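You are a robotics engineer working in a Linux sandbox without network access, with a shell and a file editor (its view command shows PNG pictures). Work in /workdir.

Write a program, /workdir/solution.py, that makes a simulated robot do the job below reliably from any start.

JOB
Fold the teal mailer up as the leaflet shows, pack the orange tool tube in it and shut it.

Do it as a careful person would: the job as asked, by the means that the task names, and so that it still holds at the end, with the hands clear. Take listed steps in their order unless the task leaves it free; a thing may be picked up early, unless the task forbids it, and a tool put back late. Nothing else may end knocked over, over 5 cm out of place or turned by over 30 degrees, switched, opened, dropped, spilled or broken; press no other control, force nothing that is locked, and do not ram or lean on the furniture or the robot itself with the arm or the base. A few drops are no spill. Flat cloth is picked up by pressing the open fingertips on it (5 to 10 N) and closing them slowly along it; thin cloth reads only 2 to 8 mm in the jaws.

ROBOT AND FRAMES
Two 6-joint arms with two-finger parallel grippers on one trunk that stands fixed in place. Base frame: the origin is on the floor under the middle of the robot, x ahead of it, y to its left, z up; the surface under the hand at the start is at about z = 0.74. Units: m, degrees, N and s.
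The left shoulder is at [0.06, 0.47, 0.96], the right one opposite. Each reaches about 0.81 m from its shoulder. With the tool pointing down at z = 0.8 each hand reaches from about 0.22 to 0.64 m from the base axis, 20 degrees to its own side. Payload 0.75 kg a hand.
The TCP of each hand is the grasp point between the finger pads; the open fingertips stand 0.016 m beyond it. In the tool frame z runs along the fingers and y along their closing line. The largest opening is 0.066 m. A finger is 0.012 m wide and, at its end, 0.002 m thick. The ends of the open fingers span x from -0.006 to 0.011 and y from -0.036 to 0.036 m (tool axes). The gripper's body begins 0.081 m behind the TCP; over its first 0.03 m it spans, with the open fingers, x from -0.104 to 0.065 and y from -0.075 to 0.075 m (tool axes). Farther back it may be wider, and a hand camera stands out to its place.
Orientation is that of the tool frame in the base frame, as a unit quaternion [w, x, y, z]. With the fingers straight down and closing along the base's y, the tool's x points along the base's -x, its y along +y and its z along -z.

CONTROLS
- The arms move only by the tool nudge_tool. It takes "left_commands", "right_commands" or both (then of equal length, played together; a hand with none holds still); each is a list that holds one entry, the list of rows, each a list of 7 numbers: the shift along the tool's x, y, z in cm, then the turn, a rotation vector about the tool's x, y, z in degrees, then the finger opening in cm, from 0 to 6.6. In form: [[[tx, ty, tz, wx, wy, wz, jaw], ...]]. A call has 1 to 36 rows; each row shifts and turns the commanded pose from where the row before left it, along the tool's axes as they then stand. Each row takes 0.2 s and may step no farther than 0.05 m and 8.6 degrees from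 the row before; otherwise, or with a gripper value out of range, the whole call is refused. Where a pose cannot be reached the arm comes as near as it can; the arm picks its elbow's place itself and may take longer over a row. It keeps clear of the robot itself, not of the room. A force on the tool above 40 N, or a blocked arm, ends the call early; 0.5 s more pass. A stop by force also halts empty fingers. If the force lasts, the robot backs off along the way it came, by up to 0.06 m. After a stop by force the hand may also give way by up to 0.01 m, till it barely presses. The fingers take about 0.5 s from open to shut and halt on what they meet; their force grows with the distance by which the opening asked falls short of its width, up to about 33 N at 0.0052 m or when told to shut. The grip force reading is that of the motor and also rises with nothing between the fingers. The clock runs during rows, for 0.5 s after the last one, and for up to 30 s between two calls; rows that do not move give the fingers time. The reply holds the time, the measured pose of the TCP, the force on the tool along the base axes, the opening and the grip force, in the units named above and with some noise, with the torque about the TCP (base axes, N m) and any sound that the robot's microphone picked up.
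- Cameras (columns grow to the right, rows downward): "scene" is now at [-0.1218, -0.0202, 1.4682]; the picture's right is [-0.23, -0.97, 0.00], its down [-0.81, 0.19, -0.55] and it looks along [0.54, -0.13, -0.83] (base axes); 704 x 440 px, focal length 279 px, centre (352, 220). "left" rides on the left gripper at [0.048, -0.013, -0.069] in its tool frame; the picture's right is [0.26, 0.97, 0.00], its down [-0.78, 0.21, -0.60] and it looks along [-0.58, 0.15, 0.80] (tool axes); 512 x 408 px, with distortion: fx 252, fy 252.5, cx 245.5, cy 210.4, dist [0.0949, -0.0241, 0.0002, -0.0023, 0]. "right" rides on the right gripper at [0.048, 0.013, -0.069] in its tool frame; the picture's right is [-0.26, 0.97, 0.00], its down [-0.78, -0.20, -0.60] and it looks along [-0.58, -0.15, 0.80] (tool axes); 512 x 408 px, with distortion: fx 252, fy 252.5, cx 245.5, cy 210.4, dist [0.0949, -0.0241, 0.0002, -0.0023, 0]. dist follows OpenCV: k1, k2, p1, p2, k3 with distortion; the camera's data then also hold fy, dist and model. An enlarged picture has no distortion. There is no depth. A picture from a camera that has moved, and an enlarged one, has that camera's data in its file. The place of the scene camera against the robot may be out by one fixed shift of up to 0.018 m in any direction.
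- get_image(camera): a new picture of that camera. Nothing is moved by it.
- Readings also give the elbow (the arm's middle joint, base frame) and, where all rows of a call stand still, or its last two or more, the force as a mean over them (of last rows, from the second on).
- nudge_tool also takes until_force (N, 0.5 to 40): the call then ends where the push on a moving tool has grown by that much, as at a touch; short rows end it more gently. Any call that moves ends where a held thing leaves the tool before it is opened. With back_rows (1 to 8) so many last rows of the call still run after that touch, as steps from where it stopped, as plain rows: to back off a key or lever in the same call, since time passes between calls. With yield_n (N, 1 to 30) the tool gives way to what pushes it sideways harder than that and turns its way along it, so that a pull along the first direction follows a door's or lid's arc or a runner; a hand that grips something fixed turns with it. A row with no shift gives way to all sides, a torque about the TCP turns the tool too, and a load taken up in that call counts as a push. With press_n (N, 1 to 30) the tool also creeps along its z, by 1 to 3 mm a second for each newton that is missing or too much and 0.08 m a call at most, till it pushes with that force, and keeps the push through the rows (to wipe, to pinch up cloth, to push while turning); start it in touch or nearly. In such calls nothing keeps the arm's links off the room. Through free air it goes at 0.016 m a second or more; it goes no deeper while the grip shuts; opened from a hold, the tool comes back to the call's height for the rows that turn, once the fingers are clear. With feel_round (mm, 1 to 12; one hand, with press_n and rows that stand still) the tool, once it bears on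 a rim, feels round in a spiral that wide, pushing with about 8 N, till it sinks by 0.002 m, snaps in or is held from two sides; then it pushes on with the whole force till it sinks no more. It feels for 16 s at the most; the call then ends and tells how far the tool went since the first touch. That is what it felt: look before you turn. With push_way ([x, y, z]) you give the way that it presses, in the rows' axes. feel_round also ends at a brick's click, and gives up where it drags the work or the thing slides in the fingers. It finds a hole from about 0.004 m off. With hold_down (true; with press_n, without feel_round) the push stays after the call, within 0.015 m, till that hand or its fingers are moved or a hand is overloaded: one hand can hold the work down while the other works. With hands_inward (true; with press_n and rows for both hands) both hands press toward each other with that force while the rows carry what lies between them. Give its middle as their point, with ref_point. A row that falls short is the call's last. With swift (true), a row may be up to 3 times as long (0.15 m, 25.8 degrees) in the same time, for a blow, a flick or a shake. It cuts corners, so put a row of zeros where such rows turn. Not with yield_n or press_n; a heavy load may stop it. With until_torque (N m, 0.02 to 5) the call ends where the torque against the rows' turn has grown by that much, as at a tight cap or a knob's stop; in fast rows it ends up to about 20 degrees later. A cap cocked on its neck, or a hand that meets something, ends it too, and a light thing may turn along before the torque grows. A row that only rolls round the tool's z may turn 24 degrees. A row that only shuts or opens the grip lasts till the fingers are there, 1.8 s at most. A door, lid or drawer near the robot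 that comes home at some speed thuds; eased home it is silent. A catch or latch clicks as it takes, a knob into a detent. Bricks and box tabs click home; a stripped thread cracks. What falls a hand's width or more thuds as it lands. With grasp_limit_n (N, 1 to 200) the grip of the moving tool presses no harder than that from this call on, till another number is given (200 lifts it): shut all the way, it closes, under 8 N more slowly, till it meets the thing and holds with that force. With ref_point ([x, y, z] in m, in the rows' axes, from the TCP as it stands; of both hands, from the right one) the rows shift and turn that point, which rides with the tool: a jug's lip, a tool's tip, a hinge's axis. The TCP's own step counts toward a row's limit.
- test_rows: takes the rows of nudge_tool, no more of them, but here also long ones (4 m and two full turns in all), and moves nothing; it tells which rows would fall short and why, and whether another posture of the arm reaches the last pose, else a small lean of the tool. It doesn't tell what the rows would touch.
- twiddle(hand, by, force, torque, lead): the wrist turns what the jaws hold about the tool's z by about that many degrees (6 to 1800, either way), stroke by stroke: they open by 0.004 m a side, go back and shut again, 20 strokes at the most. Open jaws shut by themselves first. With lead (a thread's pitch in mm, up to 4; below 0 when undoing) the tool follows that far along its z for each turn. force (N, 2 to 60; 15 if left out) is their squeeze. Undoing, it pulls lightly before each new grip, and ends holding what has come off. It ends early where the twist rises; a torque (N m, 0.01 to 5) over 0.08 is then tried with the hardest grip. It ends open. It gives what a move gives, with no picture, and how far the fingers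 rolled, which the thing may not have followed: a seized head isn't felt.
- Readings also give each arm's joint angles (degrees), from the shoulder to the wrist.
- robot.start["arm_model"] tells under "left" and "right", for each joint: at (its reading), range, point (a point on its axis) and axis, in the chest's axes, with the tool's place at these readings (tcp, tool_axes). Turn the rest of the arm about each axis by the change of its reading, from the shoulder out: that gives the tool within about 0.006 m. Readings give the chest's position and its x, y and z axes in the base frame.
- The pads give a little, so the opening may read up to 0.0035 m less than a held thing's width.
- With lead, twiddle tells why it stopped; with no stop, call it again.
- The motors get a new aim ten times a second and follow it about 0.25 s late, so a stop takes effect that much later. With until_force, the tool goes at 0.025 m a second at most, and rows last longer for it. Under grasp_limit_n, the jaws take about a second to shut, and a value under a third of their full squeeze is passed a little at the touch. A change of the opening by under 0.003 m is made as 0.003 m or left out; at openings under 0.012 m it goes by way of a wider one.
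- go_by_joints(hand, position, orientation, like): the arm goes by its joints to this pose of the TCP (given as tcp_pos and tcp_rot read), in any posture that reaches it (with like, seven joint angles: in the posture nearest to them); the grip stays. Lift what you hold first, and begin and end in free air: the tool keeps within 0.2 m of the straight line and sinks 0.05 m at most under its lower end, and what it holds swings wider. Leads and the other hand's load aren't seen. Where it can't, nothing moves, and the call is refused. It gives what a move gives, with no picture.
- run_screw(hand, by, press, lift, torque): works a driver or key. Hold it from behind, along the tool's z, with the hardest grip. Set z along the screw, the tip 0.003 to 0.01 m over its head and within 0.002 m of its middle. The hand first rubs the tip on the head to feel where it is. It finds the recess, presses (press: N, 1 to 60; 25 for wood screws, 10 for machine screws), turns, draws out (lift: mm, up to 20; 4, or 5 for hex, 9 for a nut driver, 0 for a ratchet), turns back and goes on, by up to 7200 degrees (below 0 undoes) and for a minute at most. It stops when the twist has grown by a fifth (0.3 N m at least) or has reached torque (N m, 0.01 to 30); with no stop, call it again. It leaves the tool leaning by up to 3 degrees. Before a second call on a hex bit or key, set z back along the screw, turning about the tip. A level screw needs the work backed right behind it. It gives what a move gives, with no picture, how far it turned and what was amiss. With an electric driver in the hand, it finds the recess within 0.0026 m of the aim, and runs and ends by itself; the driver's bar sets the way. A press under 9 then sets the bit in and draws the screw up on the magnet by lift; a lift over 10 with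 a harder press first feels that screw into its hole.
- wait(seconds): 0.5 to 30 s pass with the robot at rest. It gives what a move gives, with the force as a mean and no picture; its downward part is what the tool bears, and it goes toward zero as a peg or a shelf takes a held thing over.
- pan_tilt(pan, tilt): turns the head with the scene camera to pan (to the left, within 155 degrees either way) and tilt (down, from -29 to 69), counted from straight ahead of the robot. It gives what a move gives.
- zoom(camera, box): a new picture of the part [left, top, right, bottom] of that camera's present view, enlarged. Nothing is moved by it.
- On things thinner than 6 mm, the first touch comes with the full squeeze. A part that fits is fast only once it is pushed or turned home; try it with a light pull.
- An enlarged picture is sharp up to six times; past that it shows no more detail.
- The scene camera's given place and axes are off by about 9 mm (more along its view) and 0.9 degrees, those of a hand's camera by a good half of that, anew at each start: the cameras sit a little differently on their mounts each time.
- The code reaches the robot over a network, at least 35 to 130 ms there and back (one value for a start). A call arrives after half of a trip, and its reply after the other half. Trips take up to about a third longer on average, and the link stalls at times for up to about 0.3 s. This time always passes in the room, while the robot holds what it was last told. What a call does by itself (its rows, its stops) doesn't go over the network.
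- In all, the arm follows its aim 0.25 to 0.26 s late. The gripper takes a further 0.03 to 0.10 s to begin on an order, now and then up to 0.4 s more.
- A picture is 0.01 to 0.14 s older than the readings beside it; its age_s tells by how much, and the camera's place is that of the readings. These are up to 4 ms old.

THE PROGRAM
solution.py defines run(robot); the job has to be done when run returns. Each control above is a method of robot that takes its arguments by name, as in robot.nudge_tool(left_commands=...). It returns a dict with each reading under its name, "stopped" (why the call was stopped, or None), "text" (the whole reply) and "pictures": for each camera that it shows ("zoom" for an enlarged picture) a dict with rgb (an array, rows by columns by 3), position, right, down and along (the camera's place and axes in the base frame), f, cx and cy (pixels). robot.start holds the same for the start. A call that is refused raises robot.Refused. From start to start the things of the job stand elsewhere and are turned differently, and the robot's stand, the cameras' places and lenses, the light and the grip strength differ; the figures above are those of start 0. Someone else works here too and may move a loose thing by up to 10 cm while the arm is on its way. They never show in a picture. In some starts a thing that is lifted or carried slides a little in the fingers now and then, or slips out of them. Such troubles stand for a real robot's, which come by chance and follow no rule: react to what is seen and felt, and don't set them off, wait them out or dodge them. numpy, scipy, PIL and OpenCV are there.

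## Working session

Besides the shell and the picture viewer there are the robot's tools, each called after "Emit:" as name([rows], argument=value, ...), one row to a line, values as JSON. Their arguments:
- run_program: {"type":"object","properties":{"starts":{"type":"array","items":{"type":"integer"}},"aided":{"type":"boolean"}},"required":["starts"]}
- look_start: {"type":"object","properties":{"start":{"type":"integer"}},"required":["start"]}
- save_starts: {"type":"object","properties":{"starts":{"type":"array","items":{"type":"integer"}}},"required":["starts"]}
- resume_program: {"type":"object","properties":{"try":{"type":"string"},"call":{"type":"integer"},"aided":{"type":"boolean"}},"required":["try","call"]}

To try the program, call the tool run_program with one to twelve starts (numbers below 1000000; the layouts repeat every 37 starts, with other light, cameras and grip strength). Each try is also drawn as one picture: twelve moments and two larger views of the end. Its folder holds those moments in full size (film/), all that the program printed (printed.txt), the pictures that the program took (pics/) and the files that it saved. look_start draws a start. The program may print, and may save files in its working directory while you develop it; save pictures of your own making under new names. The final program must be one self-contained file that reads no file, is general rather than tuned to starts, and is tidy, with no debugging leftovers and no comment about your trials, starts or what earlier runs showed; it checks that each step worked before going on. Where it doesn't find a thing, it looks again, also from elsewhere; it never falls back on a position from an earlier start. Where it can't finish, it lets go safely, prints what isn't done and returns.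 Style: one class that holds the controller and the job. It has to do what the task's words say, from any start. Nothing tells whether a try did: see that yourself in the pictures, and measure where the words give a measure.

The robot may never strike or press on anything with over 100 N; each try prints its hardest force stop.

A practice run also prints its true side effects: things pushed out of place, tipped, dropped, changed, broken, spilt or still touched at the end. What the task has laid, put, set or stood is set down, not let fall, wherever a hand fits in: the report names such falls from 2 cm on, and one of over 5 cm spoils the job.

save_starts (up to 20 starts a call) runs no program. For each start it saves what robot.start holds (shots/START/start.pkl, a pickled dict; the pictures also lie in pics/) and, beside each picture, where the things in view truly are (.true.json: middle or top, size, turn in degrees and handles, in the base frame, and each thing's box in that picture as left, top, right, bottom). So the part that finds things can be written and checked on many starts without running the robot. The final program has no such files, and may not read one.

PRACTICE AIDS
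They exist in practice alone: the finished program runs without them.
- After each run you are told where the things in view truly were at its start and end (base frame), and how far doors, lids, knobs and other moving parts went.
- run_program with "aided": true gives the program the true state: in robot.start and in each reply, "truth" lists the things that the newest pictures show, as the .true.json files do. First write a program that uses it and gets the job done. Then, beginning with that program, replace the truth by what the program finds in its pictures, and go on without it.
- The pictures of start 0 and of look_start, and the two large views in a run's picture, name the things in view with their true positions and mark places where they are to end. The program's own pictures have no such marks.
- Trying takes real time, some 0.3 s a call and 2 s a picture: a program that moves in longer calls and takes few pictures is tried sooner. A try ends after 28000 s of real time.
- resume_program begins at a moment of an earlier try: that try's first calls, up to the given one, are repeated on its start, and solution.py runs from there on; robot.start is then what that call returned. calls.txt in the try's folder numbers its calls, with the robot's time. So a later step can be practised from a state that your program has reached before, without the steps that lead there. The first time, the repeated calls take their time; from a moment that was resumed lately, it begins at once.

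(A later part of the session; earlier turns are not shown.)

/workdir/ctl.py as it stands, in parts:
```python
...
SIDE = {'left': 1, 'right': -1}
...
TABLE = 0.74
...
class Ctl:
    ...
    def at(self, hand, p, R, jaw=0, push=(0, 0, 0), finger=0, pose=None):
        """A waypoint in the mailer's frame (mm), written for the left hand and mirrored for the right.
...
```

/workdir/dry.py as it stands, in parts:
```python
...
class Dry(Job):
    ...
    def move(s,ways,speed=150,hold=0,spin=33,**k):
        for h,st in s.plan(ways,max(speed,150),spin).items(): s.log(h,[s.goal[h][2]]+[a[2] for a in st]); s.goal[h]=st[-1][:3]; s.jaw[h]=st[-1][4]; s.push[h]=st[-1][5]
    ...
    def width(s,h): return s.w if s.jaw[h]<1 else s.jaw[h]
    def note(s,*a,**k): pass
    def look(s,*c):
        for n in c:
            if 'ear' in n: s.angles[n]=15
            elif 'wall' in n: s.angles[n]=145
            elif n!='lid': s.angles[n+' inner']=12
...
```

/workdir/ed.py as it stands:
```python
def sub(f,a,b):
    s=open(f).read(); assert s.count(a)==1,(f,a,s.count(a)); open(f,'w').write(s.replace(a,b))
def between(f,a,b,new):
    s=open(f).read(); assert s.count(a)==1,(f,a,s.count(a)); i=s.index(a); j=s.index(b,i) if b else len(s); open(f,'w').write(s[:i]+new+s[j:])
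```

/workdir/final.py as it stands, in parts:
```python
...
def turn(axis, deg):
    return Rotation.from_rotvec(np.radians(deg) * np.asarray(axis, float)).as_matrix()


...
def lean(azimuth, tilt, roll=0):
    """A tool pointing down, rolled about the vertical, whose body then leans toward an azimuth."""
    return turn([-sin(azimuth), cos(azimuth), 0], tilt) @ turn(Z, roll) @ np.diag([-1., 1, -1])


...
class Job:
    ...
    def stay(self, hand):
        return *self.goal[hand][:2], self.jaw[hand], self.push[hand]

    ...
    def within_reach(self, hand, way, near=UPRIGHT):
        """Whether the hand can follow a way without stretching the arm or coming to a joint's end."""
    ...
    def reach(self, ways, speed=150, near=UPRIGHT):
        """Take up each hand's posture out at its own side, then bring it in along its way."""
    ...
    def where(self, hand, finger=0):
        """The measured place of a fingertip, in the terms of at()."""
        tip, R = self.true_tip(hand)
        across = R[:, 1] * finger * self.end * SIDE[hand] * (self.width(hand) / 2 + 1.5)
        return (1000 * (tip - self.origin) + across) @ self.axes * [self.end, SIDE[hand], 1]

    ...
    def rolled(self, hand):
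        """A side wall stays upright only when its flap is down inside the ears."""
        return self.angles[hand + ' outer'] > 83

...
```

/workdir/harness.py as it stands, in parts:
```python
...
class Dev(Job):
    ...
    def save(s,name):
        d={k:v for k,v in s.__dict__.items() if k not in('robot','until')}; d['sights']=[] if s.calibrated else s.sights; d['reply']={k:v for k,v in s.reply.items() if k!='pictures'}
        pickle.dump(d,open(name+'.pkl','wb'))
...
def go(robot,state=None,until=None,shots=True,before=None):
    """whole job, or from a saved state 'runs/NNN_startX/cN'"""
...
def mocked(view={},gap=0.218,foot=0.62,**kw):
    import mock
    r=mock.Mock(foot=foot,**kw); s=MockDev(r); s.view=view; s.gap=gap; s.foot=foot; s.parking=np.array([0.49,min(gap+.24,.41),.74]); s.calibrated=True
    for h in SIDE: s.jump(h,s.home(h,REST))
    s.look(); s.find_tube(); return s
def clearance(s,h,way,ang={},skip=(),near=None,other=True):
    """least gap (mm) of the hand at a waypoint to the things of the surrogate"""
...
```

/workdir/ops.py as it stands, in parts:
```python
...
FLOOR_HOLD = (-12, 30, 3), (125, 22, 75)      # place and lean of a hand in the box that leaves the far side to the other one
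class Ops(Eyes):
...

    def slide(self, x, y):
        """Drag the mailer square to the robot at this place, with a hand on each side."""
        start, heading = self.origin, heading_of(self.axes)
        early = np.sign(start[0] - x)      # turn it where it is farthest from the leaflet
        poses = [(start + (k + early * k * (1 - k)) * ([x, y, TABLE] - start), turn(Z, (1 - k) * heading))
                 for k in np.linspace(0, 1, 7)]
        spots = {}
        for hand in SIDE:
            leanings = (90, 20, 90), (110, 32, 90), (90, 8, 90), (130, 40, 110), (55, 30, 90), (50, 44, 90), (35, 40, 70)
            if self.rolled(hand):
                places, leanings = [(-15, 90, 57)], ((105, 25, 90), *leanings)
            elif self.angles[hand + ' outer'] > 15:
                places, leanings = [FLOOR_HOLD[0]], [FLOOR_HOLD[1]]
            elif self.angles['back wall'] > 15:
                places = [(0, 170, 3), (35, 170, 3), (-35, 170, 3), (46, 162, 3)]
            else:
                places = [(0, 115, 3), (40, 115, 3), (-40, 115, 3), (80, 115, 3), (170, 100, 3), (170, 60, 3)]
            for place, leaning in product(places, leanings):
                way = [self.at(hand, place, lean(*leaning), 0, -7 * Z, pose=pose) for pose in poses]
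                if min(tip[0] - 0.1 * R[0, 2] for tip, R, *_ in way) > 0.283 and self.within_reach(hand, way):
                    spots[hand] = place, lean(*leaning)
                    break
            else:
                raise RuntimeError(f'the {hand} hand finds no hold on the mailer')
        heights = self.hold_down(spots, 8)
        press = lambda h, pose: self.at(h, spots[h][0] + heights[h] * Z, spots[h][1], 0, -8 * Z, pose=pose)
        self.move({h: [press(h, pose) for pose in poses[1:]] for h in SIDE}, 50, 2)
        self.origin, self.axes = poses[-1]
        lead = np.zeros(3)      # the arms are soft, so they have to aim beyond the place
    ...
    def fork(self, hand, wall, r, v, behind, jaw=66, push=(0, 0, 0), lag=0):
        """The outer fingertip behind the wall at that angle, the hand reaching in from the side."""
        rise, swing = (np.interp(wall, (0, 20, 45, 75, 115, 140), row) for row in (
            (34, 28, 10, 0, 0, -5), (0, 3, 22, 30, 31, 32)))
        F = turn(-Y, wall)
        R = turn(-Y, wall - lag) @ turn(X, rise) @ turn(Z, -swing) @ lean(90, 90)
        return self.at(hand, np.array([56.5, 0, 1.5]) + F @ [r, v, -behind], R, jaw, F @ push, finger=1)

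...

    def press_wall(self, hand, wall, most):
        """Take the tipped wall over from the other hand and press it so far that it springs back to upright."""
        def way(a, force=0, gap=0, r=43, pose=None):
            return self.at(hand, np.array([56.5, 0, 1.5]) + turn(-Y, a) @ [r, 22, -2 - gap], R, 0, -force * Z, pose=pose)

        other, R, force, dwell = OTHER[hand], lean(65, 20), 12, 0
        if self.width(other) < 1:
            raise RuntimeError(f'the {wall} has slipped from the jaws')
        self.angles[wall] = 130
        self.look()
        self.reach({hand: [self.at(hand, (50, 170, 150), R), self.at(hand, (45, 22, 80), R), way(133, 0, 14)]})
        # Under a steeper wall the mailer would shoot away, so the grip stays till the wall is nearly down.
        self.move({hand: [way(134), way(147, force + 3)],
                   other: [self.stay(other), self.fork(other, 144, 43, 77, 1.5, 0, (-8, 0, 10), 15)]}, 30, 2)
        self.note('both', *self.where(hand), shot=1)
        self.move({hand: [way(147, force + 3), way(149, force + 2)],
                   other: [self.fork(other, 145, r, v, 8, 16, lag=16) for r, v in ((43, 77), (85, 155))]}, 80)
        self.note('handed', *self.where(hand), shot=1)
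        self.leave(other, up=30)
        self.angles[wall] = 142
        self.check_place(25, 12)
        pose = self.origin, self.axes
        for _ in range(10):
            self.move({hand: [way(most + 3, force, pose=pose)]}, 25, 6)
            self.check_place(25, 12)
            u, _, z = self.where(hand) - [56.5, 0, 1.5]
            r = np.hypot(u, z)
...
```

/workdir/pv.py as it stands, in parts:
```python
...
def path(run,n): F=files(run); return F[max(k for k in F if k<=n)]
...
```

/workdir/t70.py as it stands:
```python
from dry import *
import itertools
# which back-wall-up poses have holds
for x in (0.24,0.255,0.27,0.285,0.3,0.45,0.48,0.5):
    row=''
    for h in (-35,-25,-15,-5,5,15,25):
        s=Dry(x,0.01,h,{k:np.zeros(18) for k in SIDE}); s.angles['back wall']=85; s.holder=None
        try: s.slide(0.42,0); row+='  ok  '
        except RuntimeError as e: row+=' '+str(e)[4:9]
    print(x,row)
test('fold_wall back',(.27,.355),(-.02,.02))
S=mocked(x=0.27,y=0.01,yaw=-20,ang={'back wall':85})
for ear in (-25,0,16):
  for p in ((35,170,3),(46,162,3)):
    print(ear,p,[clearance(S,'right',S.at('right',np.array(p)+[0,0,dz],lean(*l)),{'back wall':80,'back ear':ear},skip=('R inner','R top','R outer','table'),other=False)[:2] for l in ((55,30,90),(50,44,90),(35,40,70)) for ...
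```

Emit:
run_program(starts=[46,49,15,44], aided=true)

```text
start 46: the program ran to its end; ended at 242 s after 182 calls; force stops 0; side effects: none; picture: runs/070_start46/film.png
truly, at the start (base frame, m): teal mailer middle [0.313, 0.0, 0.741], turned -81.0 degrees; orange tool tube middle [0.516, 0.224, 0.753], turned -32.0 degrees; teal mailer inside top [0.317, 0.001, 0.743], turned -81.0 degrees; teal mailer right front ear middle [0.25, -0.126, 0.741], turned to -0.0 degrees (shut 90.0, open 0.0); teal mailer right outer wall middle [0.331, -0.119, 0.741], turned to -0.0 degrees (shut 90.0, open 0.0); teal mailer front wall middle [0.231, -0.013, 0.741], turned to 0.0 degrees (shut 90.0, open 0.0); teal mailer right wall top middle [0.336, -0.148, 0.741], turned to 0.0 degrees (shut 90.0, open 0.0); teal mailer right inner wall middle [0.341, -0.177, 0.741], turned to 0.0 degrees (shut 90.0, open 0.0); teal mailer right back ear middle [0.411, -0.101, 0.741], turned to 0.0 degrees (shut 90.0, open 0.0); teal mailer back wall middle [0.395, 0.013, 0.741], turned to -0.0 degrees (shut 90.0, open 0.0); teal mailer left front ear middle [0.214, 0.101, 0.741], turned to -0.0 degrees (shut 90.0, open 0.0); teal mailer left outer wall middle [0.294, 0.119, 0.741], turned to -0.0 degrees (shut 90.0, open 0.0); teal mailer left back ear middle [0.376, 0.126, 0.741], turned to 0.0 degrees (shut 90.0, open 0.0); teal mailer left lid wing middle [0.461, 0.126, 0.741], turned to 0.0 degrees (shut 90.0, open 0.0); teal mailer right lid wing middle [0.492, -0.074, 0.741], turned to 0.0 degrees (shut 90.0, open 0.0); teal mailer left inner wall middle [0.285, 0.177, 0.741], turned to 0.0 degrees (shut 90.0, open 0.0)
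truly, at the end (base frame, m): teal mailer middle [0.278, 0.045, 0.741], turned -120.0 degrees; orange tool tube middle [0.488, 0.407, 0.753], turned -31.0 degrees; teal mailer inside top [0.282, 0.043, 0.743], turned -120.0 degrees; yellow hose plug middle [0.424, -0.339, 0.747], turned 0.0 degrees; blue hose plug middle [0.379, -0.344, 0.747], turned 0.0 degrees; red hose plug middle [0.334, -0.319, 0.747], turned 0.0 degrees; green hose plug middle [0.289, -0.449, 0.747], turned 0.0 degrees; teal mailer right lid wing middle [0.292, -0.08, 0.849], turned to 0.0 degrees (shut 90.0, open 0.0); teal mailer tuck flap middle [0.353, 0.001, 0.925], turned to -0.0 degrees (shut 90.0, open 0.0); teal mailer right back ear middle [0.273, -0.085, 0.766], turned to -0.7 degrees (shut 90.0, open 0.0); teal mailer lid middle [0.343, 0.007, 0.848], turned to 0.9 degrees (shut 90.0, open 0.0); teal mailer left lid wing middle [0.394, 0.094, 0.849], turned to -0.5 degrees (shut 90.0, open 0.0); teal mailer right inner wall middle [0.188, -0.11, 0.742], turned to -0.0 degrees (shut 90.0, open 0.0); hose chart middle [0.707, -0.575, 0.873], turned -90.0 degrees; teal mailer right wall top middle [0.203, -0.085, 0.742], turned to 0.3 degrees (shut 90.0, open 0.0); teal mailer back wall middle [0.331, 0.014, 0.768], turned to 79.9 degrees (shut 90.0, open 0.0)
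truly, parts that move: teal mailer right front ear turns from 90 (shut) to 0 (open) degrees: -0 at the start, -0 to 0.7 on the way, 0.7 at the end; teal mailer right outer wall turns from 90 (shut) to 0 (open) degrees: -0 at the start, -0 to 0.5 on the way, 0 at the end; teal mailer front wall turns from 90 (shut) to 0 (open) degrees: 0 at the start, 0 to 2.7 on the way, 1 at the end; teal mailer right wall top turns from 90 (shut) to 0 (open) degrees: 0 at the start, 0 to 0.4 on the way, 0.3 at the end; teal mailer right inner wall turns from 90 (shut) to 0 (open) degrees: 0 at the start, 0 to 0 on the way, -0 at the end; teal mailer right back ear turns from 90 (shut) to 0 (open) degrees: 0 at the start, -4.5 to 0.2 on the way, -0.7 at the end; teal mailer back wall turns from 90 (shut) to 0 (open) degrees: -0 at the start, -0 to 137.7 on the way, 79.9 at the end; teal mailer left front ear turns from 90 (shut) to 0 (open) degrees: -0 at the start, -0 to 0.1 on the way, 0.1 at the end
While trying to raise the back wall: the mailer is not to be seen
While trying to slide the mailer: the right hand finds no hold on the mailer
While trying to slide the mailer: the right hand finds no hold on the mailer
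While trying to slide the mailer: the right hand finds no hold on the mailer
While trying to slide the mailer: the right hand finds no hold on the mailer
While trying to slide the mailer: the right hand finds no hold on the mailer
While trying to slide the mailer: the right hand finds no hold on the mailer
While trying to slide the mailer: the right hand finds no hold on the mailer
While trying to slide the mailer: the right hand finds no hold on the mailer
While trying to slide the mailer: the right hand finds no hold on the mailer
While trying to slide the mailer: the right hand finds no hold on the mailer
While trying to slide the mailer: the right hand finds no hold on the mailer
While trying to slide the mailer: the right hand finds no hold on the mailer
While trying to slide the mailer: the right hand finds no hold on the mailer
While trying to slide the mailer: the right hand finds no hold on the mailer
While trying to slide the mailer: the right hand finds no hold on the mailer
FAILED could not slide the mailer
{'slide the mailer': 17}

start 49: the program ran to its end; ended at 1044 s after 702 calls; force stops 0; side effects: none; picture: runs/070_start49/film.png
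truly, at the start (base frame, m): teal mailer middle [0.392, -0.112, 0.741], turned -127.0 degrees; orange tool tube middle [0.545, 0.103, 0.753], turned 5.0 degrees; teal mailer inside top [0.395, -0.114, 0.743], turned -127.0 degrees; teal mailer left front ear middle [0.395, 0.029, 0.741], turned to -0.0 degrees (shut 90.0, open 0.0); teal mailer front wall middle [0.326, -0.062, 0.741], turned to 0.0 degrees (shut 90.0, open 0.0); teal mailer right outer wall middle [0.32, -0.208, 0.741], turned to -0.0 degrees (shut 90.0, open 0.0); teal mailer left outer wall middle [0.464, -0.016, 0.741], turned to -0.0 degrees (shut 90.0, open 0.0); teal mailer right back ear middle [0.389, -0.253, 0.741], turned to 0.0 degrees (shut 90.0, open 0.0); teal mailer left wall top middle [0.482, 0.008, 0.741], turned to 0.0 degrees (shut 90.0, open 0.0); teal mailer right wall top middle [0.302, -0.232, 0.741], turned to 0.0 degrees (shut 90.0, open 0.0); teal mailer left inner wall middle [0.499, 0.032, 0.741], turned to 0.0 degrees (shut 90.0, open 0.0); teal mailer right inner wall middle [0.285, -0.256, 0.741], turned to 0.0 degrees (shut 90.0, open 0.0); teal mailer back wall middle [0.459, -0.162, 0.741], turned to -0.0 degrees (shut 90.0, open 0.0); teal mailer right front ear middle [0.258, -0.155, 0.741], turned to -0.0 degrees (shut 90.0, open 0.0); teal mailer right lid wing middle [0.464, -0.292, 0.741], turned to 0.0 degrees (shut 90.0, open 0.0); teal mailer lid middle [0.524, -0.21, 0.741], turned to -0.0 degrees (shut 90.0, open 0.0)
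truly, at the end (base frame, m): teal mailer middle [0.391, -0.005, 0.741], turned -90.0 degrees; teal mailer inside top [0.395, -0.005, 0.743], turned -90.0 degrees; teal mailer left wall top middle [0.392, 0.085, 0.794], turned to 92.7 degrees (shut 90.0, open 0.0); teal mailer right wall top middle [0.391, -0.095, 0.794], turned to 92.8 degrees (shut 90.0, open 0.0); pin block middle [0.478, 0.535, 0.752], turned -90.0 degrees; teal mailer left back ear middle [0.423, 0.085, 0.766], turned to 89.5 degrees (shut 90.0, open 0.0); teal mailer left outer wall middle [0.392, 0.089, 0.768], turned to 89.5 degrees (shut 90.0, open 0.0); teal mailer left inner wall middle [0.392, 0.082, 0.768], turned to 86.5 degrees (shut 90.0, open 0.0); teal mailer left lid wing middle [0.392, 0.074, 0.773], turned to 98.1 degrees (shut 90.0, open 0.0); teal mailer right outer wall middle [0.391, -0.098, 0.768], turned to 89.5 degrees (shut 90.0, open 0.0); teal mailer right lid wing middle [0.391, -0.084, 0.773], turned to 98.3 degrees (shut 90.0, open 0.0); teal mailer right inner wall middle [0.391, -0.091, 0.768], turned to 86.4 degrees (shut 90.0, open 0.0); teal mailer left front ear middle [0.36, 0.086, 0.767], turned to 89.5 degrees (shut 90.0, open 0.0); teal mailer right front ear middle [0.359, -0.095, 0.767], turned to 89.5 degrees (shut 90.0, open 0.0); teal mailer lid middle [0.392, -0.005, 0.792], turned to 91.4 degrees (shut 90.0, open 0.0); yellow hose plug middle [0.474, -0.489, 0.747], turned 0.0 degrees
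truly, parts that move: teal mailer left front ear turns from 90 (shut) to 0 (open) degrees: -0 at the start, -66.8 to 172 on the way, 89.5 at the end; teal mailer front wall turns from 90 (shut) to 0 (open) degrees: 0 at the start, 0 to 159.1 on the way, 89.3 at the end; teal mailer right outer wall turns from 90 (shut) to 0 (open) degrees: -0 at the start, -0.1 to 90.5 on the way, 89.5 at the end; teal mailer left outer wall turns from 90 (shut) to 0 (open) degrees: -0 at the start, -0.1 to 90.5 on the way, 89.5 at the end; teal mailer right back ear turns from 90 (shut) to 0 (open) degrees: 0 at the start, -28.9 to 172 on the way, 89.5 at the end; teal mailer left wall top turns from 90 (shut) to 0 (open) degrees: 0 at the start, -0.7 to 99 on the way, 92.7 at the end; teal mailer right wall top turns from 90 (shut) to 0 (open) degrees: 0 at the start, -0.6 to 99.3 on the way, 92.8 at the end; teal mailer left inner wall turns from 90 (shut) to 0 (open) degrees: 0 at the start, 0 to 112.7 on the way, 86.5 at the end
While trying to put the tube aside: the tube may have been moved
FINISHED 1043.7
{'put the tube aside': 2, 'slide the mailer': 4}

start 15: the program ran to its end; ended at 1200 s after 760 calls; force stops 0; side effects: none; picture: runs/070_start15/film.png
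truly, at the start (base frame, m): teal mailer middle [0.352, 0.02, 0.741], turned -104.0 degrees; orange tool tube middle [0.561, 0.126, 0.755], turned -156.0 degrees; teal mailer inside top [0.356, 0.019, 0.743], turned -104.0 degrees; teal mailer right outer wall middle [0.324, -0.097, 0.741], turned to 0.0 degrees (shut 90.0, open 0.0); teal mailer right wall top middle [0.316, -0.126, 0.741], turned to 0.0 degrees (shut 90.0, open 0.0); teal mailer right back ear middle [0.404, -0.111, 0.741], turned to 0.0 degrees (shut 90.0, open 0.0); teal mailer right inner wall middle [0.309, -0.155, 0.741], turned to 0.0 degrees (shut 90.0, open 0.0); teal mailer right front ear middle [0.245, -0.072, 0.741], turned to -0.0 degrees (shut 90.0, open 0.0); teal mailer left inner wall middle [0.395, 0.194, 0.741], turned to -0.0 degrees (shut 90.0, open 0.0); teal mailer back wall middle [0.433, 0.0, 0.741], turned to -0.0 degrees (shut 90.0, open 0.0); teal mailer front wall middle [0.272, 0.039, 0.742], turned to 0.0 degrees (shut 90.0, open 0.0); teal mailer left wall top middle [0.388, 0.165, 0.741], turned to -0.0 degrees (shut 90.0, open 0.0); teal mailer right lid wing middle [0.489, -0.118, 0.742], turned to -0.0 degrees (shut 90.0, open 0.0); teal mailer left outer wall middle [0.381, 0.136, 0.741], turned to 0.0 degrees (shut 90.0, open 0.0); teal mailer lid middle [0.512, -0.02, 0.742], turned to 0.0 degrees (shut 90.0, open 0.0); teal mailer left back ear middle [0.459, 0.111, 0.741], turned to 0.0 degrees (shut 90.0, open 0.0)
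truly, at the end (base frame, m): teal mailer middle [0.389, 0.022, 0.741], turned -88.0 degrees; teal mailer inside top [0.393, 0.022, 0.743], turned -88.0 degrees; teal mailer left wall top middle [0.386, 0.112, 0.794], turned to 93.3 degrees (shut 90.0, open 0.0); teal mailer left back ear middle [0.417, 0.113, 0.766], turned to 89.5 degrees (shut 90.0, open 0.0); teal mailer left outer wall middle [0.385, 0.115, 0.768], turned to 89.5 degrees (shut 90.0, open 0.0); teal mailer left inner wall middle [0.386, 0.108, 0.768], turned to 85.9 degrees (shut 90.0, open 0.0); teal mailer left lid wing middle [0.386, 0.101, 0.773], turned to 98.3 degrees (shut 90.0, open 0.0); teal mailer right wall top middle [0.393, -0.068, 0.794], turned to 93.3 degrees (shut 90.0, open 0.0); teal mailer left front ear middle [0.354, 0.111, 0.767], turned to 89.5 degrees (shut 90.0, open 0.0); yellow hose plug middle [0.474, -0.439, 0.747], turned 0.0 degrees; teal mailer right outer wall middle [0.393, -0.071, 0.768], turned to 89.5 degrees (shut 90.0, open 0.0); red hose plug middle [0.384, -0.419, 0.747], turned 0.0 degrees; teal mailer right lid wing middle [0.393, -0.057, 0.773], turned to 98.3 degrees (shut 90.0, open 0.0); teal mailer right inner wall middle [0.393, -0.064, 0.768], turned to 86.0 degrees (shut 90.0, open 0.0); blue hose plug middle [0.429, -0.444, 0.747], turned 0.0 degrees; teal mailer right front ear middle [0.361, -0.069, 0.767], turned to 89.5 degrees (shut 90.0, open 0.0)
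truly, parts that move: teal mailer right outer wall turns from 90 (shut) to 0 (open) degrees: 0 at the start, -0.1 to 90.5 on the way, 89.5 at the end; teal mailer right wall top turns from 90 (shut) to 0 (open) degrees: 0 at the start, -0.2 to 99.4 on the way, 93.3 at the end; teal mailer right back ear turns from 90 (shut) to 0 (open) degrees: 0 at the start, -37 to 172 on the way, 89.5 at the end; teal mailer right inner wall turns from 90 (shut) to 0 (open) degrees: 0 at the start, -1.3 to 115.2 on the way, 86 at the end; teal mailer right front ear turns from 90 (shut) to 0 (open) degrees: -0 at the start, -54.9 to 172 on the way, 89.5 at the end; teal mailer left inner wall turns from 90 (shut) to 0 (open) degrees: -0 at the start, -0 to 106.2 on the way, 85.9 at the end; teal mailer back wall turns from 90 (shut) to 0 (open) degrees: -0 at the start, -0 to 150.4 on the way, 91 at the end; teal mailer front wall turns from 90 (shut) to 0 (open) degrees: 0 at the start, 0 to 155.3 on the way, 89.3 at the end
While trying to raise the back wall: the back wall is not in the jaws
While trying to raise the front wall: the mailer has been moved
FINISHED 1200.1
{'slide the mailer': 4, 'raise the back wall': 2, 'raise the front wall': 2}

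start 44: the program ran to its end; ended at 1150 s after 760 calls; force stops 0; side effects: none; picture: runs/070_start44/film.png
truly, at the start (base frame, m): teal mailer middle [0.402, -0.082, 0.741], turned -127.0 degrees; orange tool tube middle [0.518, 0.199, 0.753], turned 27.0 degrees; teal mailer inside top [0.405, -0.084, 0.743], turned -127.0 degrees; teal mailer right outer wall middle [0.33, -0.178, 0.741], turned to -0.0 degrees (shut 90.0, open 0.0); teal mailer right front ear middle [0.268, -0.125, 0.741], turned to -0.0 degrees (shut 90.0, open 0.0); teal mailer right wall top middle [0.312, -0.202, 0.741], turned to 0.0 degrees (shut 90.0, open 0.0); teal mailer front wall middle [0.336, -0.032, 0.741], turned to 0.0 degrees (shut 90.0, open 0.0); teal mailer right inner wall middle [0.294, -0.225, 0.741], turned to 0.0 degrees (shut 90.0, open 0.0); teal mailer right back ear middle [0.398, -0.223, 0.741], turned to 0.0 degrees (shut 90.0, open 0.0); teal mailer left front ear middle [0.405, 0.059, 0.741], turned to -0.0 degrees (shut 90.0, open 0.0); teal mailer back wall middle [0.468, -0.132, 0.741], turned to -0.0 degrees (shut 90.0, open 0.0); teal mailer left outer wall middle [0.474, 0.014, 0.741], turned to -0.0 degrees (shut 90.0, open 0.0); teal mailer right lid wing middle [0.474, -0.262, 0.741], turned to 0.0 degrees (shut 90.0, open 0.0); teal mailer left wall top middle [0.492, 0.038, 0.741], turned to 0.0 degrees (shut 90.0, open 0.0); teal mailer left inner wall middle [0.509, 0.062, 0.741], turned to 0.0 degrees (shut 90.0, open 0.0); teal mailer lid middle [0.533, -0.18, 0.741], turned to -0.0 degrees (shut 90.0, open 0.0)
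truly, at the end (base frame, m): teal mailer middle [0.388, 0.004, 0.741], turned -90.0 degrees; teal mailer inside top [0.392, 0.004, 0.743], turned -90.0 degrees; teal mailer left wall top middle [0.388, 0.094, 0.794], turned to 93.4 degrees (shut 90.0, open 0.0); teal mailer right wall top middle [0.389, -0.086, 0.794], turned to 92.8 degrees (shut 90.0, open 0.0); teal mailer left back ear middle [0.419, 0.094, 0.766], turned to 89.5 degrees (shut 90.0, open 0.0); teal mailer left outer wall middle [0.388, 0.097, 0.768], turned to 89.5 degrees (shut 90.0, open 0.0); yellow hose plug middle [0.424, -0.389, 0.747], turned 0.0 degrees; teal mailer left inner wall middle [0.388, 0.09, 0.768], turned to 85.8 degrees (shut 90.0, open 0.0); teal mailer left lid wing middle [0.388, 0.083, 0.773], turned to 98.6 degrees (shut 90.0, open 0.0); teal mailer left front ear middle [0.356, 0.094, 0.767], turned to 89.5 degrees (shut 90.0, open 0.0); teal mailer right outer wall middle [0.389, -0.09, 0.768], turned to 89.5 degrees (shut 90.0, open 0.0); blue hose plug middle [0.379, -0.394, 0.747], turned 0.0 degrees; teal mailer right lid wing middle [0.389, -0.075, 0.773], turned to 98.2 degrees (shut 90.0, open 0.0); teal mailer right inner wall middle [0.389, -0.083, 0.768], turned to 86.4 degrees (shut 90.0, open 0.0); red hose plug middle [0.334, -0.369, 0.747], turned 0.0 degrees; teal mailer right front ear middle [0.357, -0.086, 0.767], turned to 89.5 degrees (shut 90.0, open 0.0)
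truly, parts that move: teal mailer right outer wall turns from 90 (shut) to 0 (open) degrees: -0 at the start, -1 to 90.5 on the way, 89.5 at the end; teal mailer right front ear turns from 90 (shut) to 0 (open) degrees: -0 at the start, -62.7 to 172 on the way, 89.5 at the end; teal mailer right wall top turns from 90 (shut) to 0 (open) degrees: 0 at the start, -0.3 to 99.4 on the way, 92.8 at the end; teal mailer front wall turns from 90 (shut) to 0 (open) degrees: 0 at the start, 0 to 157.9 on the way, 89.4 at the end; teal mailer right inner wall turns from 90 (shut) to 0 (open) degrees: 0 at the start, -0.5 to 107.8 on the way, 86.4 at the end; teal mailer right back ear turns from 90 (shut) to 0 (open) degrees: 0 at the start, -30.7 to 172 on the way, 89.5 at the end; teal mailer left front ear turns from 90 (shut) to 0 (open) degrees: -0 at the start, -62.7 to 172 on the way, 89.5 at the end; teal mailer back wall turns from 90 (shut) to 0 (open) degrees: -0 at the start, -0 to 149 on the way, 91 at the end
While trying to fold the left side: the left flap did not come up
While trying to pack the tube: the tube may have been moved
FINISHED 1149.9
{'put the tube aside': 2, 'slide the mailer': 5, 'fold the left side': 2, 'pack the tube': 2}
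```

```bash
cd /workdir; for s in 46 15; do echo == $s; grep -A90 -m1 'STEP raise the back wall' runs/070_start$s/log.txt | awk '/STEP slide/{exit} {print}' | grep -E 'STEP|arc|grip|dragged|alone|tipped|both|handed|pressed|FORCE|STOP|REFUSED|look' | cut -c1-165 | tail -n +4 | head -32; done; for s in 49 44; do echo == $s;  grep -E 'dragged|both|handed' runs/070_start$s/log.txt | cut -c1-165; done
```

```text
== 46
#106 164s look 346 -5 -1 sh0.92 n275 M[-1 -3 -1] -0 t0 | lbe=15
#122 188s arc 77.7 73.0 42.1 | bw=60 lbe=17 | M[-2 -1  2] 1 t2 lerr[-1 -3  4] rerr[-5 -2  3]
#124 189s grip 73.1 72.6 40.8 2.4 | bw=64 lbe=17 | M[-2 -1  0] 1 t0 lerr[-5 -3  2] rerr[-5 -2  1]
#126 191s dragged 78.7 65.9 39.9 2.7 | bw=62 lbe=17 | M[-1 -5  0] -1 t0 lerr[-6 -4  1] rerr[-11   4   1]
#131 200s alone 50.8 73.2 44.6 | bw=93 lbe=11 | M[-7  2  1] -2 t0 lerr[-12  -4   1]
#132 203s tipped 24.3 77.0 33.2 2.2
#133 203s look 360 10 -5 sh0.81 n247 M[ 0 -3 -1] -0 t0 | bw=130(132) lbe=15(0)
#137 212s both 22.8 23.7 28.5 | bw=138 lbe=-3 rbe=-3 | M[-10   4   0] -5 t0 lerr[ 0 -2  4]
#139 214s handed 21.6 26.5 25.6 | bw=137 lbe=-4 rbe=-4 | M[-14   4   0] -4 t0 rerr[ 1 -4  0]
#141 218s look 346 19 -9 sh0.78 n309 M[ 1 -3 -1] 0 t0 | bw=136(138) lbe=0(-4) rbe=-5
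#143 221s look 342 24 -9 sh0.04 n15 M[-63  11   0] -20 t0 | bw=137(88) rbe=-5(-1)
#145 221s look 337 -2 -57 sh0.08 n28 M[-69 -23  -1] 28 t0 | bw=134(88) rbe=-7(-1)
#148 227s look 357 25 -6 sh0.11 n28 M[-81  12  -1] -24 t0 | fw=7? bw=104(80) lfe=5? lbe=-36? lo=-5? rbe=29(-1)
#150 227s look 388 65 34 sh0.09 n21 M[-102   44   -1] -64 t0 | bw=68(80) lbe=14? rbe=48(-1)
#151 227s look 278 49 -30 sh0.91 n156 M[ 2 -3  0] 0 t0 | bw=79
== 15
#108 180s look 348 -3 -2 sh0.91 n261 M[-3 -2 -1] -0 t0 | lbe=7
#122 204s arc 77.2 75.5 39.5 | lbe=6 | M[-3 -2  0] -0 t0 rerr[-3 -3  1]
#124 205s grip 78.1 74.9 39.7 0.0 | lbe=6 | M[-3 -2  0] -0 t0 rerr[-3 -3  1]
#129 216s look 348 -2 -2 sh0.89 n296 M[-3 -3 -1] 0 t0 | lbe=6
#130 216s STEP raise the back wall 
#133 223s look 348 -2 -2 sh0.92 n242 M[-3 -3 -1] 0 t0 | lbe=6
#137 228s look 348 -2 -2 sh0.92 n261 M[-3 -3 -1] 0 t0 | lbe=6
#147 246s look 348 -3 -3 sh0.92 n267 M[-3 -3 -1] -0 t0 | lbe=21
#163 272s arc 75.9 72.0 43.0 | bw=65 lbe=22 | M[-5 -2  0] 1 t0 lerr[-3 -4  4] rerr[-3 -1  1]
#165 273s grip 73.4 72.9 43.9 2.3 | bw=63 lbe=22 | M[-6 -1  0] 1 t0 lerr[-5 -3  5] rerr[-4 -1  1]
#167 275s dragged 78.2 68.1 43.2 2.6 | bw=62 lbe=22 | M[-4 -4  0] -1 t0 lerr[-6 -4  5] rerr[-10   3   1]
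#172 284s alone 50.9 71.4 48.5 | bw=94 lbe=19 l=-3 | M[-8  0  1] -2 t0 lerr[-12  -6   5]
#173 288s tipped 22.9 75.1 35.9 2.6 lerr[-3 -2  4]
#174 288s look 364 7 -6 sh0.80 n184 M[-3 -3 -1] -0 t0 | bw=128(133) l=6(-1) lbe=21(0) rbe=-6(-0) rw=-12(0)
#178 297s both 25.8 24.0 29.1 | bw=140 lbe=-6 l=-5 rbe=-6 | M[-9  2  0] -3 t0 lerr[-3 -3  5] rerr[ 4 -2  2]
#180 299s handed 24.9 24.8 27.0 | bw=141 lbe=-11 rbe=-10 | M[-11   2   0] -3 t0 lerr[ 1 -2  3] rerr[ 4 -3  2]
#182 303s look 356 13 -9 sh0.90 n318 M[-2 -3 -1] -0 t0 | bw=142 lbe=21(-15) rbe=-13
#184 306s look 350 15 -9 sh0.89 n313 M[-2 -3 -1] -0 t0 | bw=143 lbe=21(-18) rbe=-16
#185 306s pressed 12.0 5.7 34.9 27.8 24.8 | bw=144 lbe=-18 rbe=-16 | M[-2 -3  0] -0 t0 rerr[ 9 -5  1]
#187 308s look 349 15 -9 sh0.88 n317 M[-3 -3 -1] -0 t0 | bw=144 lbe=21(-20) rbe=-19
#188 308s pressed 16.5 4.9 34.4 28.0 24.6 | bw=144 lbe=-20 rbe=-18 | M[-3 -3  0] -0 t0 rerr[ 8 -5  1]
#190 311s look 349 14 -9 sh0.88 n311 M[-2 -3 -1] -0 t0 | bw=145 lbe=21(-23) rbe=-22
#191 311s pressed 20.9 3.4 34.0 27.8 23.9 | bw=146 lbe=-23 rbe=-22 | M[-2 -3  0] -0 t0 rerr[ 7 -5  0]
#193 313s look 348 14 -9 sh0.86 n309 M[-2 -3 -1] -0 t0 | bw=146 lbe=21(-27) rbe=-26
#194 313s pressed 23.9 1.9 33.4 27.9 23.3 | bw=147 lbe=-27 rbe=-26 | M[-2 -3  0] -0 t0 rerr[ 6 -5  0]
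#196 316s look 348 14 -9 sh0.85 n312 M[-2 -3 -1] -0 t0 | bw=148 lbe=21(-29) rbe=-28
#197 316s pressed 25.6 0.8 33.4 27.9 22.7 | bw=148 lbe=-29 rbe=-28 | M[-2 -3  0] -0 t0 rerr[ 6 -6 -1]
#199 318s look 348 14 -9 sh0.87 n318 M[-3 -3 -1] -0 t0 | bw=148 lbe=21(-31) rbe=-30
#200 318s pressed 26.4 0.2 33.1 27.9 22.5 | bw=149 lbe=-31 rbe=-30 | M[-3 -3  0] -0 t0 rerr[ 6 -6 -1]
#202 321s look 348 14 -9 sh0.85 n310 M[-2 -3 -1] -0 t0 | bw=149 lbe=21(-34) rbe=-33
#203 321s pressed 26.6 -0.7 32.7 27.9 22.1 | bw=150 lbe=-34 rbe=-34 | M[-2 -3  0] -0 t0 rerr[ 5 -6 -1]
#205 323s look 348 14 -9 sh0.84 n307 M[-2 -3 -1] -0 t0 | bw=150 lbe=21(-37) rbe=-36
== 49
#134 212s dragged 81.2 69.3 34.6 3.2 | bw=65 lbe=13 | M[ 4 -2  1] -5 t0 lerr[-7 -2 -4] rerr[-9 -1  1]
#145 232s both 26.9 22.1 32.9 | bw=138 lbe=-5 lw=-5 rbe=-3 | M[0 3 0] -0 t0 lerr[ 7  4 -2] rerr[5 0 6]
#147 235s handed 24.2 23.8 29.8 | bw=140 lbe=-8 rbe=-7 | M[-5  2  0] -0 t0 rerr[ 3 -2  4]
#238 362s both 24.3 20.0 31.9 | bw=71 fw=143 lbe=-10 lfe=-11 rbe=-13 rfe=-11 | M[3 5 0] 2 t0 lerr[-1 -3  2] rerr[-3  2  5]
#240 364s handed 21.8 19.6 28.2 | bw=68 fw=149 lbe=-10 lfe=-27 rbe=-13 rfe=-27 | M[3 6 0] 2 t0 rerr[-1  2  3]
== 44
#128 204s dragged 76.2 68.1 38.5 2.5 | bw=64 lbe=12 | M[ 1 -2  0] -1 t0 lerr[-8 -3  0] rerr[-8  2  1]
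#139 225s both 25.2 23.0 32.3 | bw=136 | M[-7  6  0] -3 t0 lerr[ 3 -1  3] rerr[ 4 -1  6]
#141 227s handed 23.0 24.5 28.5 | bw=138 lbe=-3 rbe=-4 | M[-12   6   0] -2 t0 rerr[ 2 -2  3]
#235 361s both 25.1 18.9 32.2 | bw=73 fw=143 lbe=-10 lfe=-12 rbe=-14 rfe=-12 | M[-1  4  0] 2 t0 lerr[ 0 -4  3] rerr[-4  3  6]
#237 364s handed 23.1 19.2 28.3 | bw=70 fw=149 lbe=-11 lfe=-28 rbe=-14 rfe=-27 | M[0 4 0] 2 t0 rerr[-2  3  3]
```

```bash
cd /workdir && python3 - <<'E'
from ed import *
between('ops.py',"    def press_wall(","        self.note('handed'",'''    def press_wall(self, hand, wall, most):
        """Take the tipped wall over from the other hand and press it so far that it springs back to upright."""
        def way(a, force=0, gap=0, r=43, ahead=0, pose=None):
            return self.at(hand, np.array([56.5, 0, 1.5]) + turn(-Y, a) @ [r, 22, -2 - gap], R, 0, (-ahead, 0, -force), pose=pose)

        other, R, force, dwell = OTHER[hand], lean(65, 20), 12, 0
        if self.width(other) < 1:
            raise RuntimeError(f'the {wall} has slipped from the jaws')
        self.angles[wall] = 130
        self.look()
        self.reach({hand: [self.at(hand, (50, 170, 150), R), self.at(hand, (45, 22, 80), R), way(133, 0, 14)]})
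        # The finger must not slip down the wall, or the mailer shoots away under it: it pushes ahead, against the grip.
        tip, turned, _, push = grip = self.stay(other)
        self.move({hand: [way(134), way(143, force + 3, ahead=8)],
                   other: [grip, (tip - 0.003 * Z, turned, 0, push + 5 * self.end * self.axes[:, 0])]}, 30, 1)
        self.note('both', *self.where(hand), shot=1)
        self.move({hand: [way(146, force + 4, ahead=5), way(148, force + 2, ahead=2)],
                   other: [self.fork(other, 143, r, v, 8, 16, lag=15) for r, v in ((43, 77), (85, 155))]}, 80)
''')
sub('ops.py',"""                if min(tip[0] - 0.1 * R[0, 2] for tip, R, *_ in way) > 0.283 and self.within_reach(hand, way):
""","""                nearest = min(tip[0] - 0.1 * R[0, 2] - np.abs(R[0, :2]) @ [0.022, 0.077] for tip, R, *_ in way)
                if nearest > 0.206 and self.within_reach(hand, way):      # the gripper's rail stays off the robot's deck
""")
sub('ops.py',"""            for place, leaning in product(places, leanings):
""","""            for place, leaning in [*product(places, leanings), ((-16, -30, 3), (0, 0, -168))]:
""")
E
OMP_NUM_THREADS=1 python3 t70.py | head -9; ls runs/070_start46/c??.pkl runs/070_start15/c??.pkl; grep STEP runs/070_start46/log.txt | head -6;  grep -A70 'STEP raise the front wall' runs/070_start15/log.txt | grep -E 'STEP|tipped|both|handed|pressed|look' | cut -c1-150 | sed -n 4,14p
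```

```text
0.24  right right  ok    ok    ok    ok   left 
0.255  right right  ok    ok    ok    ok   left 
0.27  right right  ok    ok    ok    ok   left 
0.285  right  ok    ok    ok    ok    ok    ok  
0.3  right  ok    ok    ok    ok    ok    ok  
0.45   ok    ok    ok    ok    ok    ok    ok  
0.48   ok    ok    ok    ok    ok    ok    ok  
0.5   ok    ok    ok    ok    ok    ok    ok  
fold_wall back ok 
runs/070_start15/c19.pkl
runs/070_start15/c35.pkl
runs/070_start15/c53.pkl
runs/070_start15/c90.pkl
runs/070_start46/c19.pkl
runs/070_start46/c35.pkl
runs/070_start46/c51.pkl
runs/070_start46/c88.pkl
#21 25s STEP put the tube aside 
#36 52s STEP slide the mailer 
#52 74s STEP measure the arms 
#89 132s STEP raise the back wall 
#152 227s STEP slide the mailer 
#154 227s STEP slide the mailer 
#245 391s look 424 -8 3 sh0.93 n278 M[-4 -2  0] 0 t0 | bw=86 lfe=12 lbe=-14 rbe=-19
#269 431s tipped 25.9 74.5 40.5 2.3 lerr[ 0 -3  8]
#270 431s look 427 -3 2 sh0.93 n263 M[-4 -2 -1] -0 t0 | fw=130(126) bw=85 lfe=12(1) lbe=-13 rbe=-19?
#274 439s both 30.0 11.4 34.0 | bw=84 fw=135 lbe=-13 lw=-3 rbe=-18 | M[-3 -1  0] -1 t0 lerr[ 1 -5  9] rerr[-8 11  7]
#276 441s handed 26.3 19.8 20.3 | bw=76 fw=140 lbe=-13 lfe=-8 rbe=-18 rfe=-8 | M[12 -5  0] -0 t0 rerr[-6  2 -5]
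#278 444s look 444 -6 2 sh0.88 n221 M[-5 -2 -1] -0 t0 | fw=142 bw=76 lfe=12(-12) lbe=-14 rfe=0(-11) rbe=-19
#280 447s look 481 -12 3 sh0.91 n238 M[-5 -2 -1] -1 t0 | fw=142(98) bw=77 lfe=12(-2) lbe=-14 rbe=-19
#283 453s look 485 -12 4 sh0.94 n432 M[-6 -2 -1] 0 t0 | fw=82? bw=77? lbe=-13? rbe=-18
#284 453s STEP slide the mailer 
#288 465s look 485 -12 4 sh0.94 n419 M[-6 -2 -1] 0 t0 | fw=82 bw=78? lbe=-13 rbe=-18
#293 472s look 437 -3 1 sh0.89 n280 M[-4 -3  1] 0 t0 | fw=54(83) bw=76? lbe=-14 rbe=-19
```

```bash
cd /workdir && cat > t71.py <<'E'
from dry import *
S=mocked(x=0.385,y=0.01,yaw=0,ang={'back wall':85})
res=[]
for place in ((-16,-30,3),(-16,-55,3),(0,-40,3),(20,-40,3)):
  for leaning in product((0,60,90,120),(0,10,20),(150,165,180,-168,0,20,-20,90,60,120)):
    if leaning[1]==0 and leaning[0]: continue
    ok=0
    for x,h in product((0.24,0.255,0.27,0.285),(-35,-25)):
        s=Dry(x,0.03,h,{k:np.zeros(18) for k in SIDE}); start=s.origin
        poses=[(start+(k-k*(1-k))*([0.42,0,TABLE]-start),turn(Z,(1-k)*h)) for k in np.linspace(0,1,4)]
        way=[s.at('right',place,lean(*leaning),0,pose=p) for p in poses]
        ok+=min(tip[0]-0.1*R[0,2]-np.abs(R[0,:2])@[0.022,0.077] for tip,R,*_ in way)>0.206 and s.within_reach('right',way)
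    if ok>=4:
        c=clearance(S,'right',S.at('right',np.array(place)+[0,0,2],lean(*leaning)),{'back wall':88},skip=('floor','table'),other=False)
        if c[0]>=4: res.append((ok,c[0],place,leaning,c[1]))
for r in sorted(res,reverse=True)[:10]: print(r)
E
OMP_NUM_THREADS=1 python3 t71.py
```

```text
(np.int64(8), 9, (-16, -55, 3), (90, 10, 150), 'cam|lid')
(np.int64(7), 16, (-16, -55, 3), (120, 10, 150), 'cam|lid')
(np.int64(7), 9, (0, -40, 3), (120, 20, 150), 'cam|lid')
(np.int64(7), 9, (-16, -30, 3), (90, 10, 150), 'cam|lid')
(np.int64(6), 25, (-16, -55, 3), (120, 20, 150), 'cam|lid')
(np.int64(6), 16, (-16, -30, 3), (120, 10, 150), 'cam|lid')
(np.int64(6), 16, (-16, -55, 3), (120, 10, 165), 'cam|lid')
(np.int64(6), 8, (-16, -55, 3), (90, 20, 165), 'cam|lid')
(np.int64(5), 8, (0, -40, 3), (120, 20, 165), 'cam|lid')
(np.int64(5), 8, (-16, -30, 3), (90, 10, 165), 'cam|lid')
```

```bash
cd /workdir && python3 - <<'E'
from ed import *
between('ops.py',"""        spots = {}
        for hand in SIDE:
""","""                way = [self.at(hand, place""",'''        spots = {}
        for hand in SIDE:
            for place, leaning in self.holds(hand):
''')
sub('ops.py',"""    def slide(self, x, y):
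""",'''    def holds(self, hand):
        """The places and leans at which a hand may press on the mailer as it is folded now, the best first."""
        leanings = (90, 20, 90), (110, 32, 90), (90, 8, 90), (130, 40, 110), (55, 30, 90), (50, 44, 90), (35, 40, 70)
        if self.rolled(hand):
            return product([(-15, 90, 57)], ((105, 25, 90), *leanings))
        if self.angles[hand + ' outer'] > 15:
            return [FLOOR_HOLD]
        if self.angles['back wall'] > 15:
            return [*product([(0, 170, 3), (35, 170, 3), (-35, 170, 3), (46, 162, 3)], leanings), ((-16, -55, 3), (90, 10, 150))]
        return product([(0, 115, 3), (40, 115, 3), (-40, 115, 3), (80, 115, 3), (170, 100, 3), (170, 60, 3)], leanings)

    def slide(self, x, y):
''')
E
OMP_NUM_THREADS=1 python3 t70.py | head -9
cat > solution.py <<'E'
import sys; sys.path.insert(0,'/workdir')
from harness import *
def run(robot):
    go(robot,state='runs/070_start46/c151',until=lambda s,n:n.startswith('raise'))
E
ls runs/070_start46/c15?.pkl
```

```text
0.24   ok    ok    ok    ok    ok    ok    ok  
0.255   ok    ok    ok    ok    ok    ok    ok  
0.27   ok    ok    ok    ok    ok    ok    ok  
0.285   ok    ok    ok    ok    ok    ok    ok  
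0.3   ok    ok    ok    ok    ok    ok    ok  
0.45   ok    ok    ok    ok    ok    ok    ok  
0.48   ok    ok    ok    ok    ok    ok    ok  
0.5   ok    ok    ok    ok    ok    ok    ok  
fold_wall back ok 
runs/070_start46/c151.pkl
runs/070_start46/c153.pkl
runs/070_start46/c155.pkl
runs/070_start46/c157.pkl
runs/070_start46/c159.pkl
```

Emit:
resume_program(try="070_start46", call=151, aided=true)

```text
start 46: the program ran to its end; ended at 252 s after 14 calls; force stops 0; side effects: mailer right back ear is still touched; picture: runs/071_start46/film.png
truly, at the start (base frame, m): teal mailer middle [0.313, 0.0, 0.741], turned -81.0 degrees; orange tool tube middle [0.516, 0.224, 0.753], turned -32.0 degrees; teal mailer inside top [0.317, 0.001, 0.743], turned -81.0 degrees; teal mailer right front ear middle [0.25, -0.126, 0.741], turned to -0.0 degrees (shut 90.0, open 0.0); teal mailer right outer wall middle [0.331, -0.119, 0.741], turned to -0.0 degrees (shut 90.0, open 0.0); teal mailer front wall middle [0.231, -0.013, 0.741], turned to 0.0 degrees (shut 90.0, open 0.0); teal mailer right wall top middle [0.336, -0.148, 0.741], turned to 0.0 degrees (shut 90.0, open 0.0); teal mailer right inner wall middle [0.341, -0.177, 0.741], turned to 0.0 degrees (shut 90.0, open 0.0); teal mailer right back ear middle [0.411, -0.101, 0.741], turned to 0.0 degrees (shut 90.0, open 0.0); teal mailer back wall middle [0.395, 0.013, 0.741], turned to -0.0 degrees (shut 90.0, open 0.0); teal mailer left front ear middle [0.214, 0.101, 0.741], turned to -0.0 degrees (shut 90.0, open 0.0); teal mailer left outer wall middle [0.294, 0.119, 0.741], turned to -0.0 degrees (shut 90.0, open 0.0); teal mailer left back ear middle [0.376, 0.126, 0.741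], turned to 0.0 degrees (shut 90.0, open 0.0); teal mailer left lid wing middle [0.461, 0.126, 0.741], turned to 0.0 degrees (shut 90.0, open 0.0); teal mailer right lid wing middle [0.492, -0.074, 0.741], turned to 0.0 degrees (shut 90.0, open 0.0); teal mailer left inner wall middle [0.285, 0.177, 0.741], turned to 0.0 degrees (shut 90.0, open 0.0)
truly, at the end (base frame, m): teal mailer middle [0.3, 0.138, 0.742], turned -167.0 degrees; orange tool tube middle [0.488, 0.407, 0.753], turned -31.0 degrees; teal mailer tuck flap middle [0.291, 0.176, 0.901], turned to -0.5 degrees (shut 90.0, open 0.0); teal mailer left lid wing middle [0.399, 0.159, 0.836], turned to -1.3 degrees (shut 90.0, open 0.0); blue hose plug middle [0.379, -0.344, 0.747], turned 0.0 degrees; teal mailer lid middle [0.3, 0.137, 0.834], turned to 0.1 degrees (shut 90.0, open 0.0); green hose plug middle [0.289, -0.449, 0.747], turned 0.0 degrees; red hose plug middle [0.334, -0.319, 0.747], turned 0.0 degrees; yellow hose plug middle [0.424, -0.339, 0.747], turned 0.0 degrees; teal mailer left front ear middle [0.394, 0.243, 0.742], turned to 0.1 degrees (shut 90.0, open 0.0); teal mailer left outer wall middle [0.417, 0.164, 0.742], turned to -0.2 degrees (shut 90.0, open 0.0); teal mailer front wall middle [0.282, 0.219, 0.742], turned to 0.7 degrees (shut 90.0, open 0.0); teal mailer left wall top middle [0.446, 0.171, 0.742], turned to 0.7 degrees (shut 90.0, open 0.0); teal mailer left inner wall middle [0.475, 0.178, 0.742], turned to -0.0 degrees (shut 90.0, open 0.0); teal mailer left back ear middle [0.421, 0.122, 0.763], turned to 2.1 degrees (shut 90.0, open 0.0); teal mailer right lid wing middle [0.201, 0.115, 0.835], turned to 0.0 degrees (shut 90.0, open 0.0)
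truly, parts that move: teal mailer right front ear turns from 90 (shut) to 0 (open) degrees: -0 at the start, -0 to 0.7 on the way, 0.7 at the end; teal mailer right outer wall turns from 90 (shut) to 0 (open) degrees: -0 at the start, -0 to 0.5 on the way, -0 at the end; teal mailer front wall turns from 90 (shut) to 0 (open) degrees: 0 at the start, 0 to 2.7 on the way, 0.7 at the end; teal mailer right wall top turns from 90 (shut) to 0 (open) degrees: 0 at the start, 0 to 0.4 on the way, 0.3 at the end; teal mailer right inner wall turns from 90 (shut) to 0 (open) degrees: 0 at the start, 0 to 0 on the way, -0 at the end; teal mailer right back ear turns from 90 (shut) to 0 (open) degrees: 0 at the start, -4.5 to 1.7 on the way, 1.7 at the end; teal mailer back wall turns from 90 (shut) to 0 (open) degrees: -0 at the start, -0 to 137.7 on the way, 121.9 at the end; teal mailer left front ear turns from 90 (shut) to 0 (open) degrees: -0 at the start, -0 to 0.1 on the way, 0.1 at the end
While trying to slide the mailer: the mailer is not to be seen
FAILED the mailer is not to be seen
{'slide the mailer': 2}
```

```bash
cd /workdir && cut -c1-170 runs/071_start46/log.txt | head -20; python3 - <<'E'
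from PIL import Image
import glob
F=sorted(glob.glob('runs/071_start46/film/*.png')); print(len(F))
L=[Image.open(f).convert('RGB') for f in F[-8:]]; print(L[0].size)
w,h=L[0].size
L=[i.crop((w*0.25,h*0.1,w*0.75,h*0.7)).resize((352,264)) for i in L]
W=Image.new('RGB',(1408,528))
for k,i in enumerate(L): W.paste(i,(k%4*352,k//4*264))
W.save('m.png')
E
```

```text
#152 0s tube 492.0 416.0 -32.0 83.1 true 488 407 -31 z13 t0
#152 0s STEP slide the mailer 
#156 240s look 272 51 -29 sh0.04 n6 M[-11  84   0] -50 t0 | bw=79(126)
#158 240s look 292 155 -71 sh0.29 n36 M[27  1 -1] -8 t0 | bw=82(126) l=7(-0) rw=6(0)
#163 251s look 280 54 -32 sh0.06 n13 M[-27  82   0] -45 t0 | bw=85? l=5(0)
#165 251s look 298 157 -74 sh0.41 n67 M[19 -4  0] -3 t0 | bw=82? l=8(0)
12
(640, 400)
```

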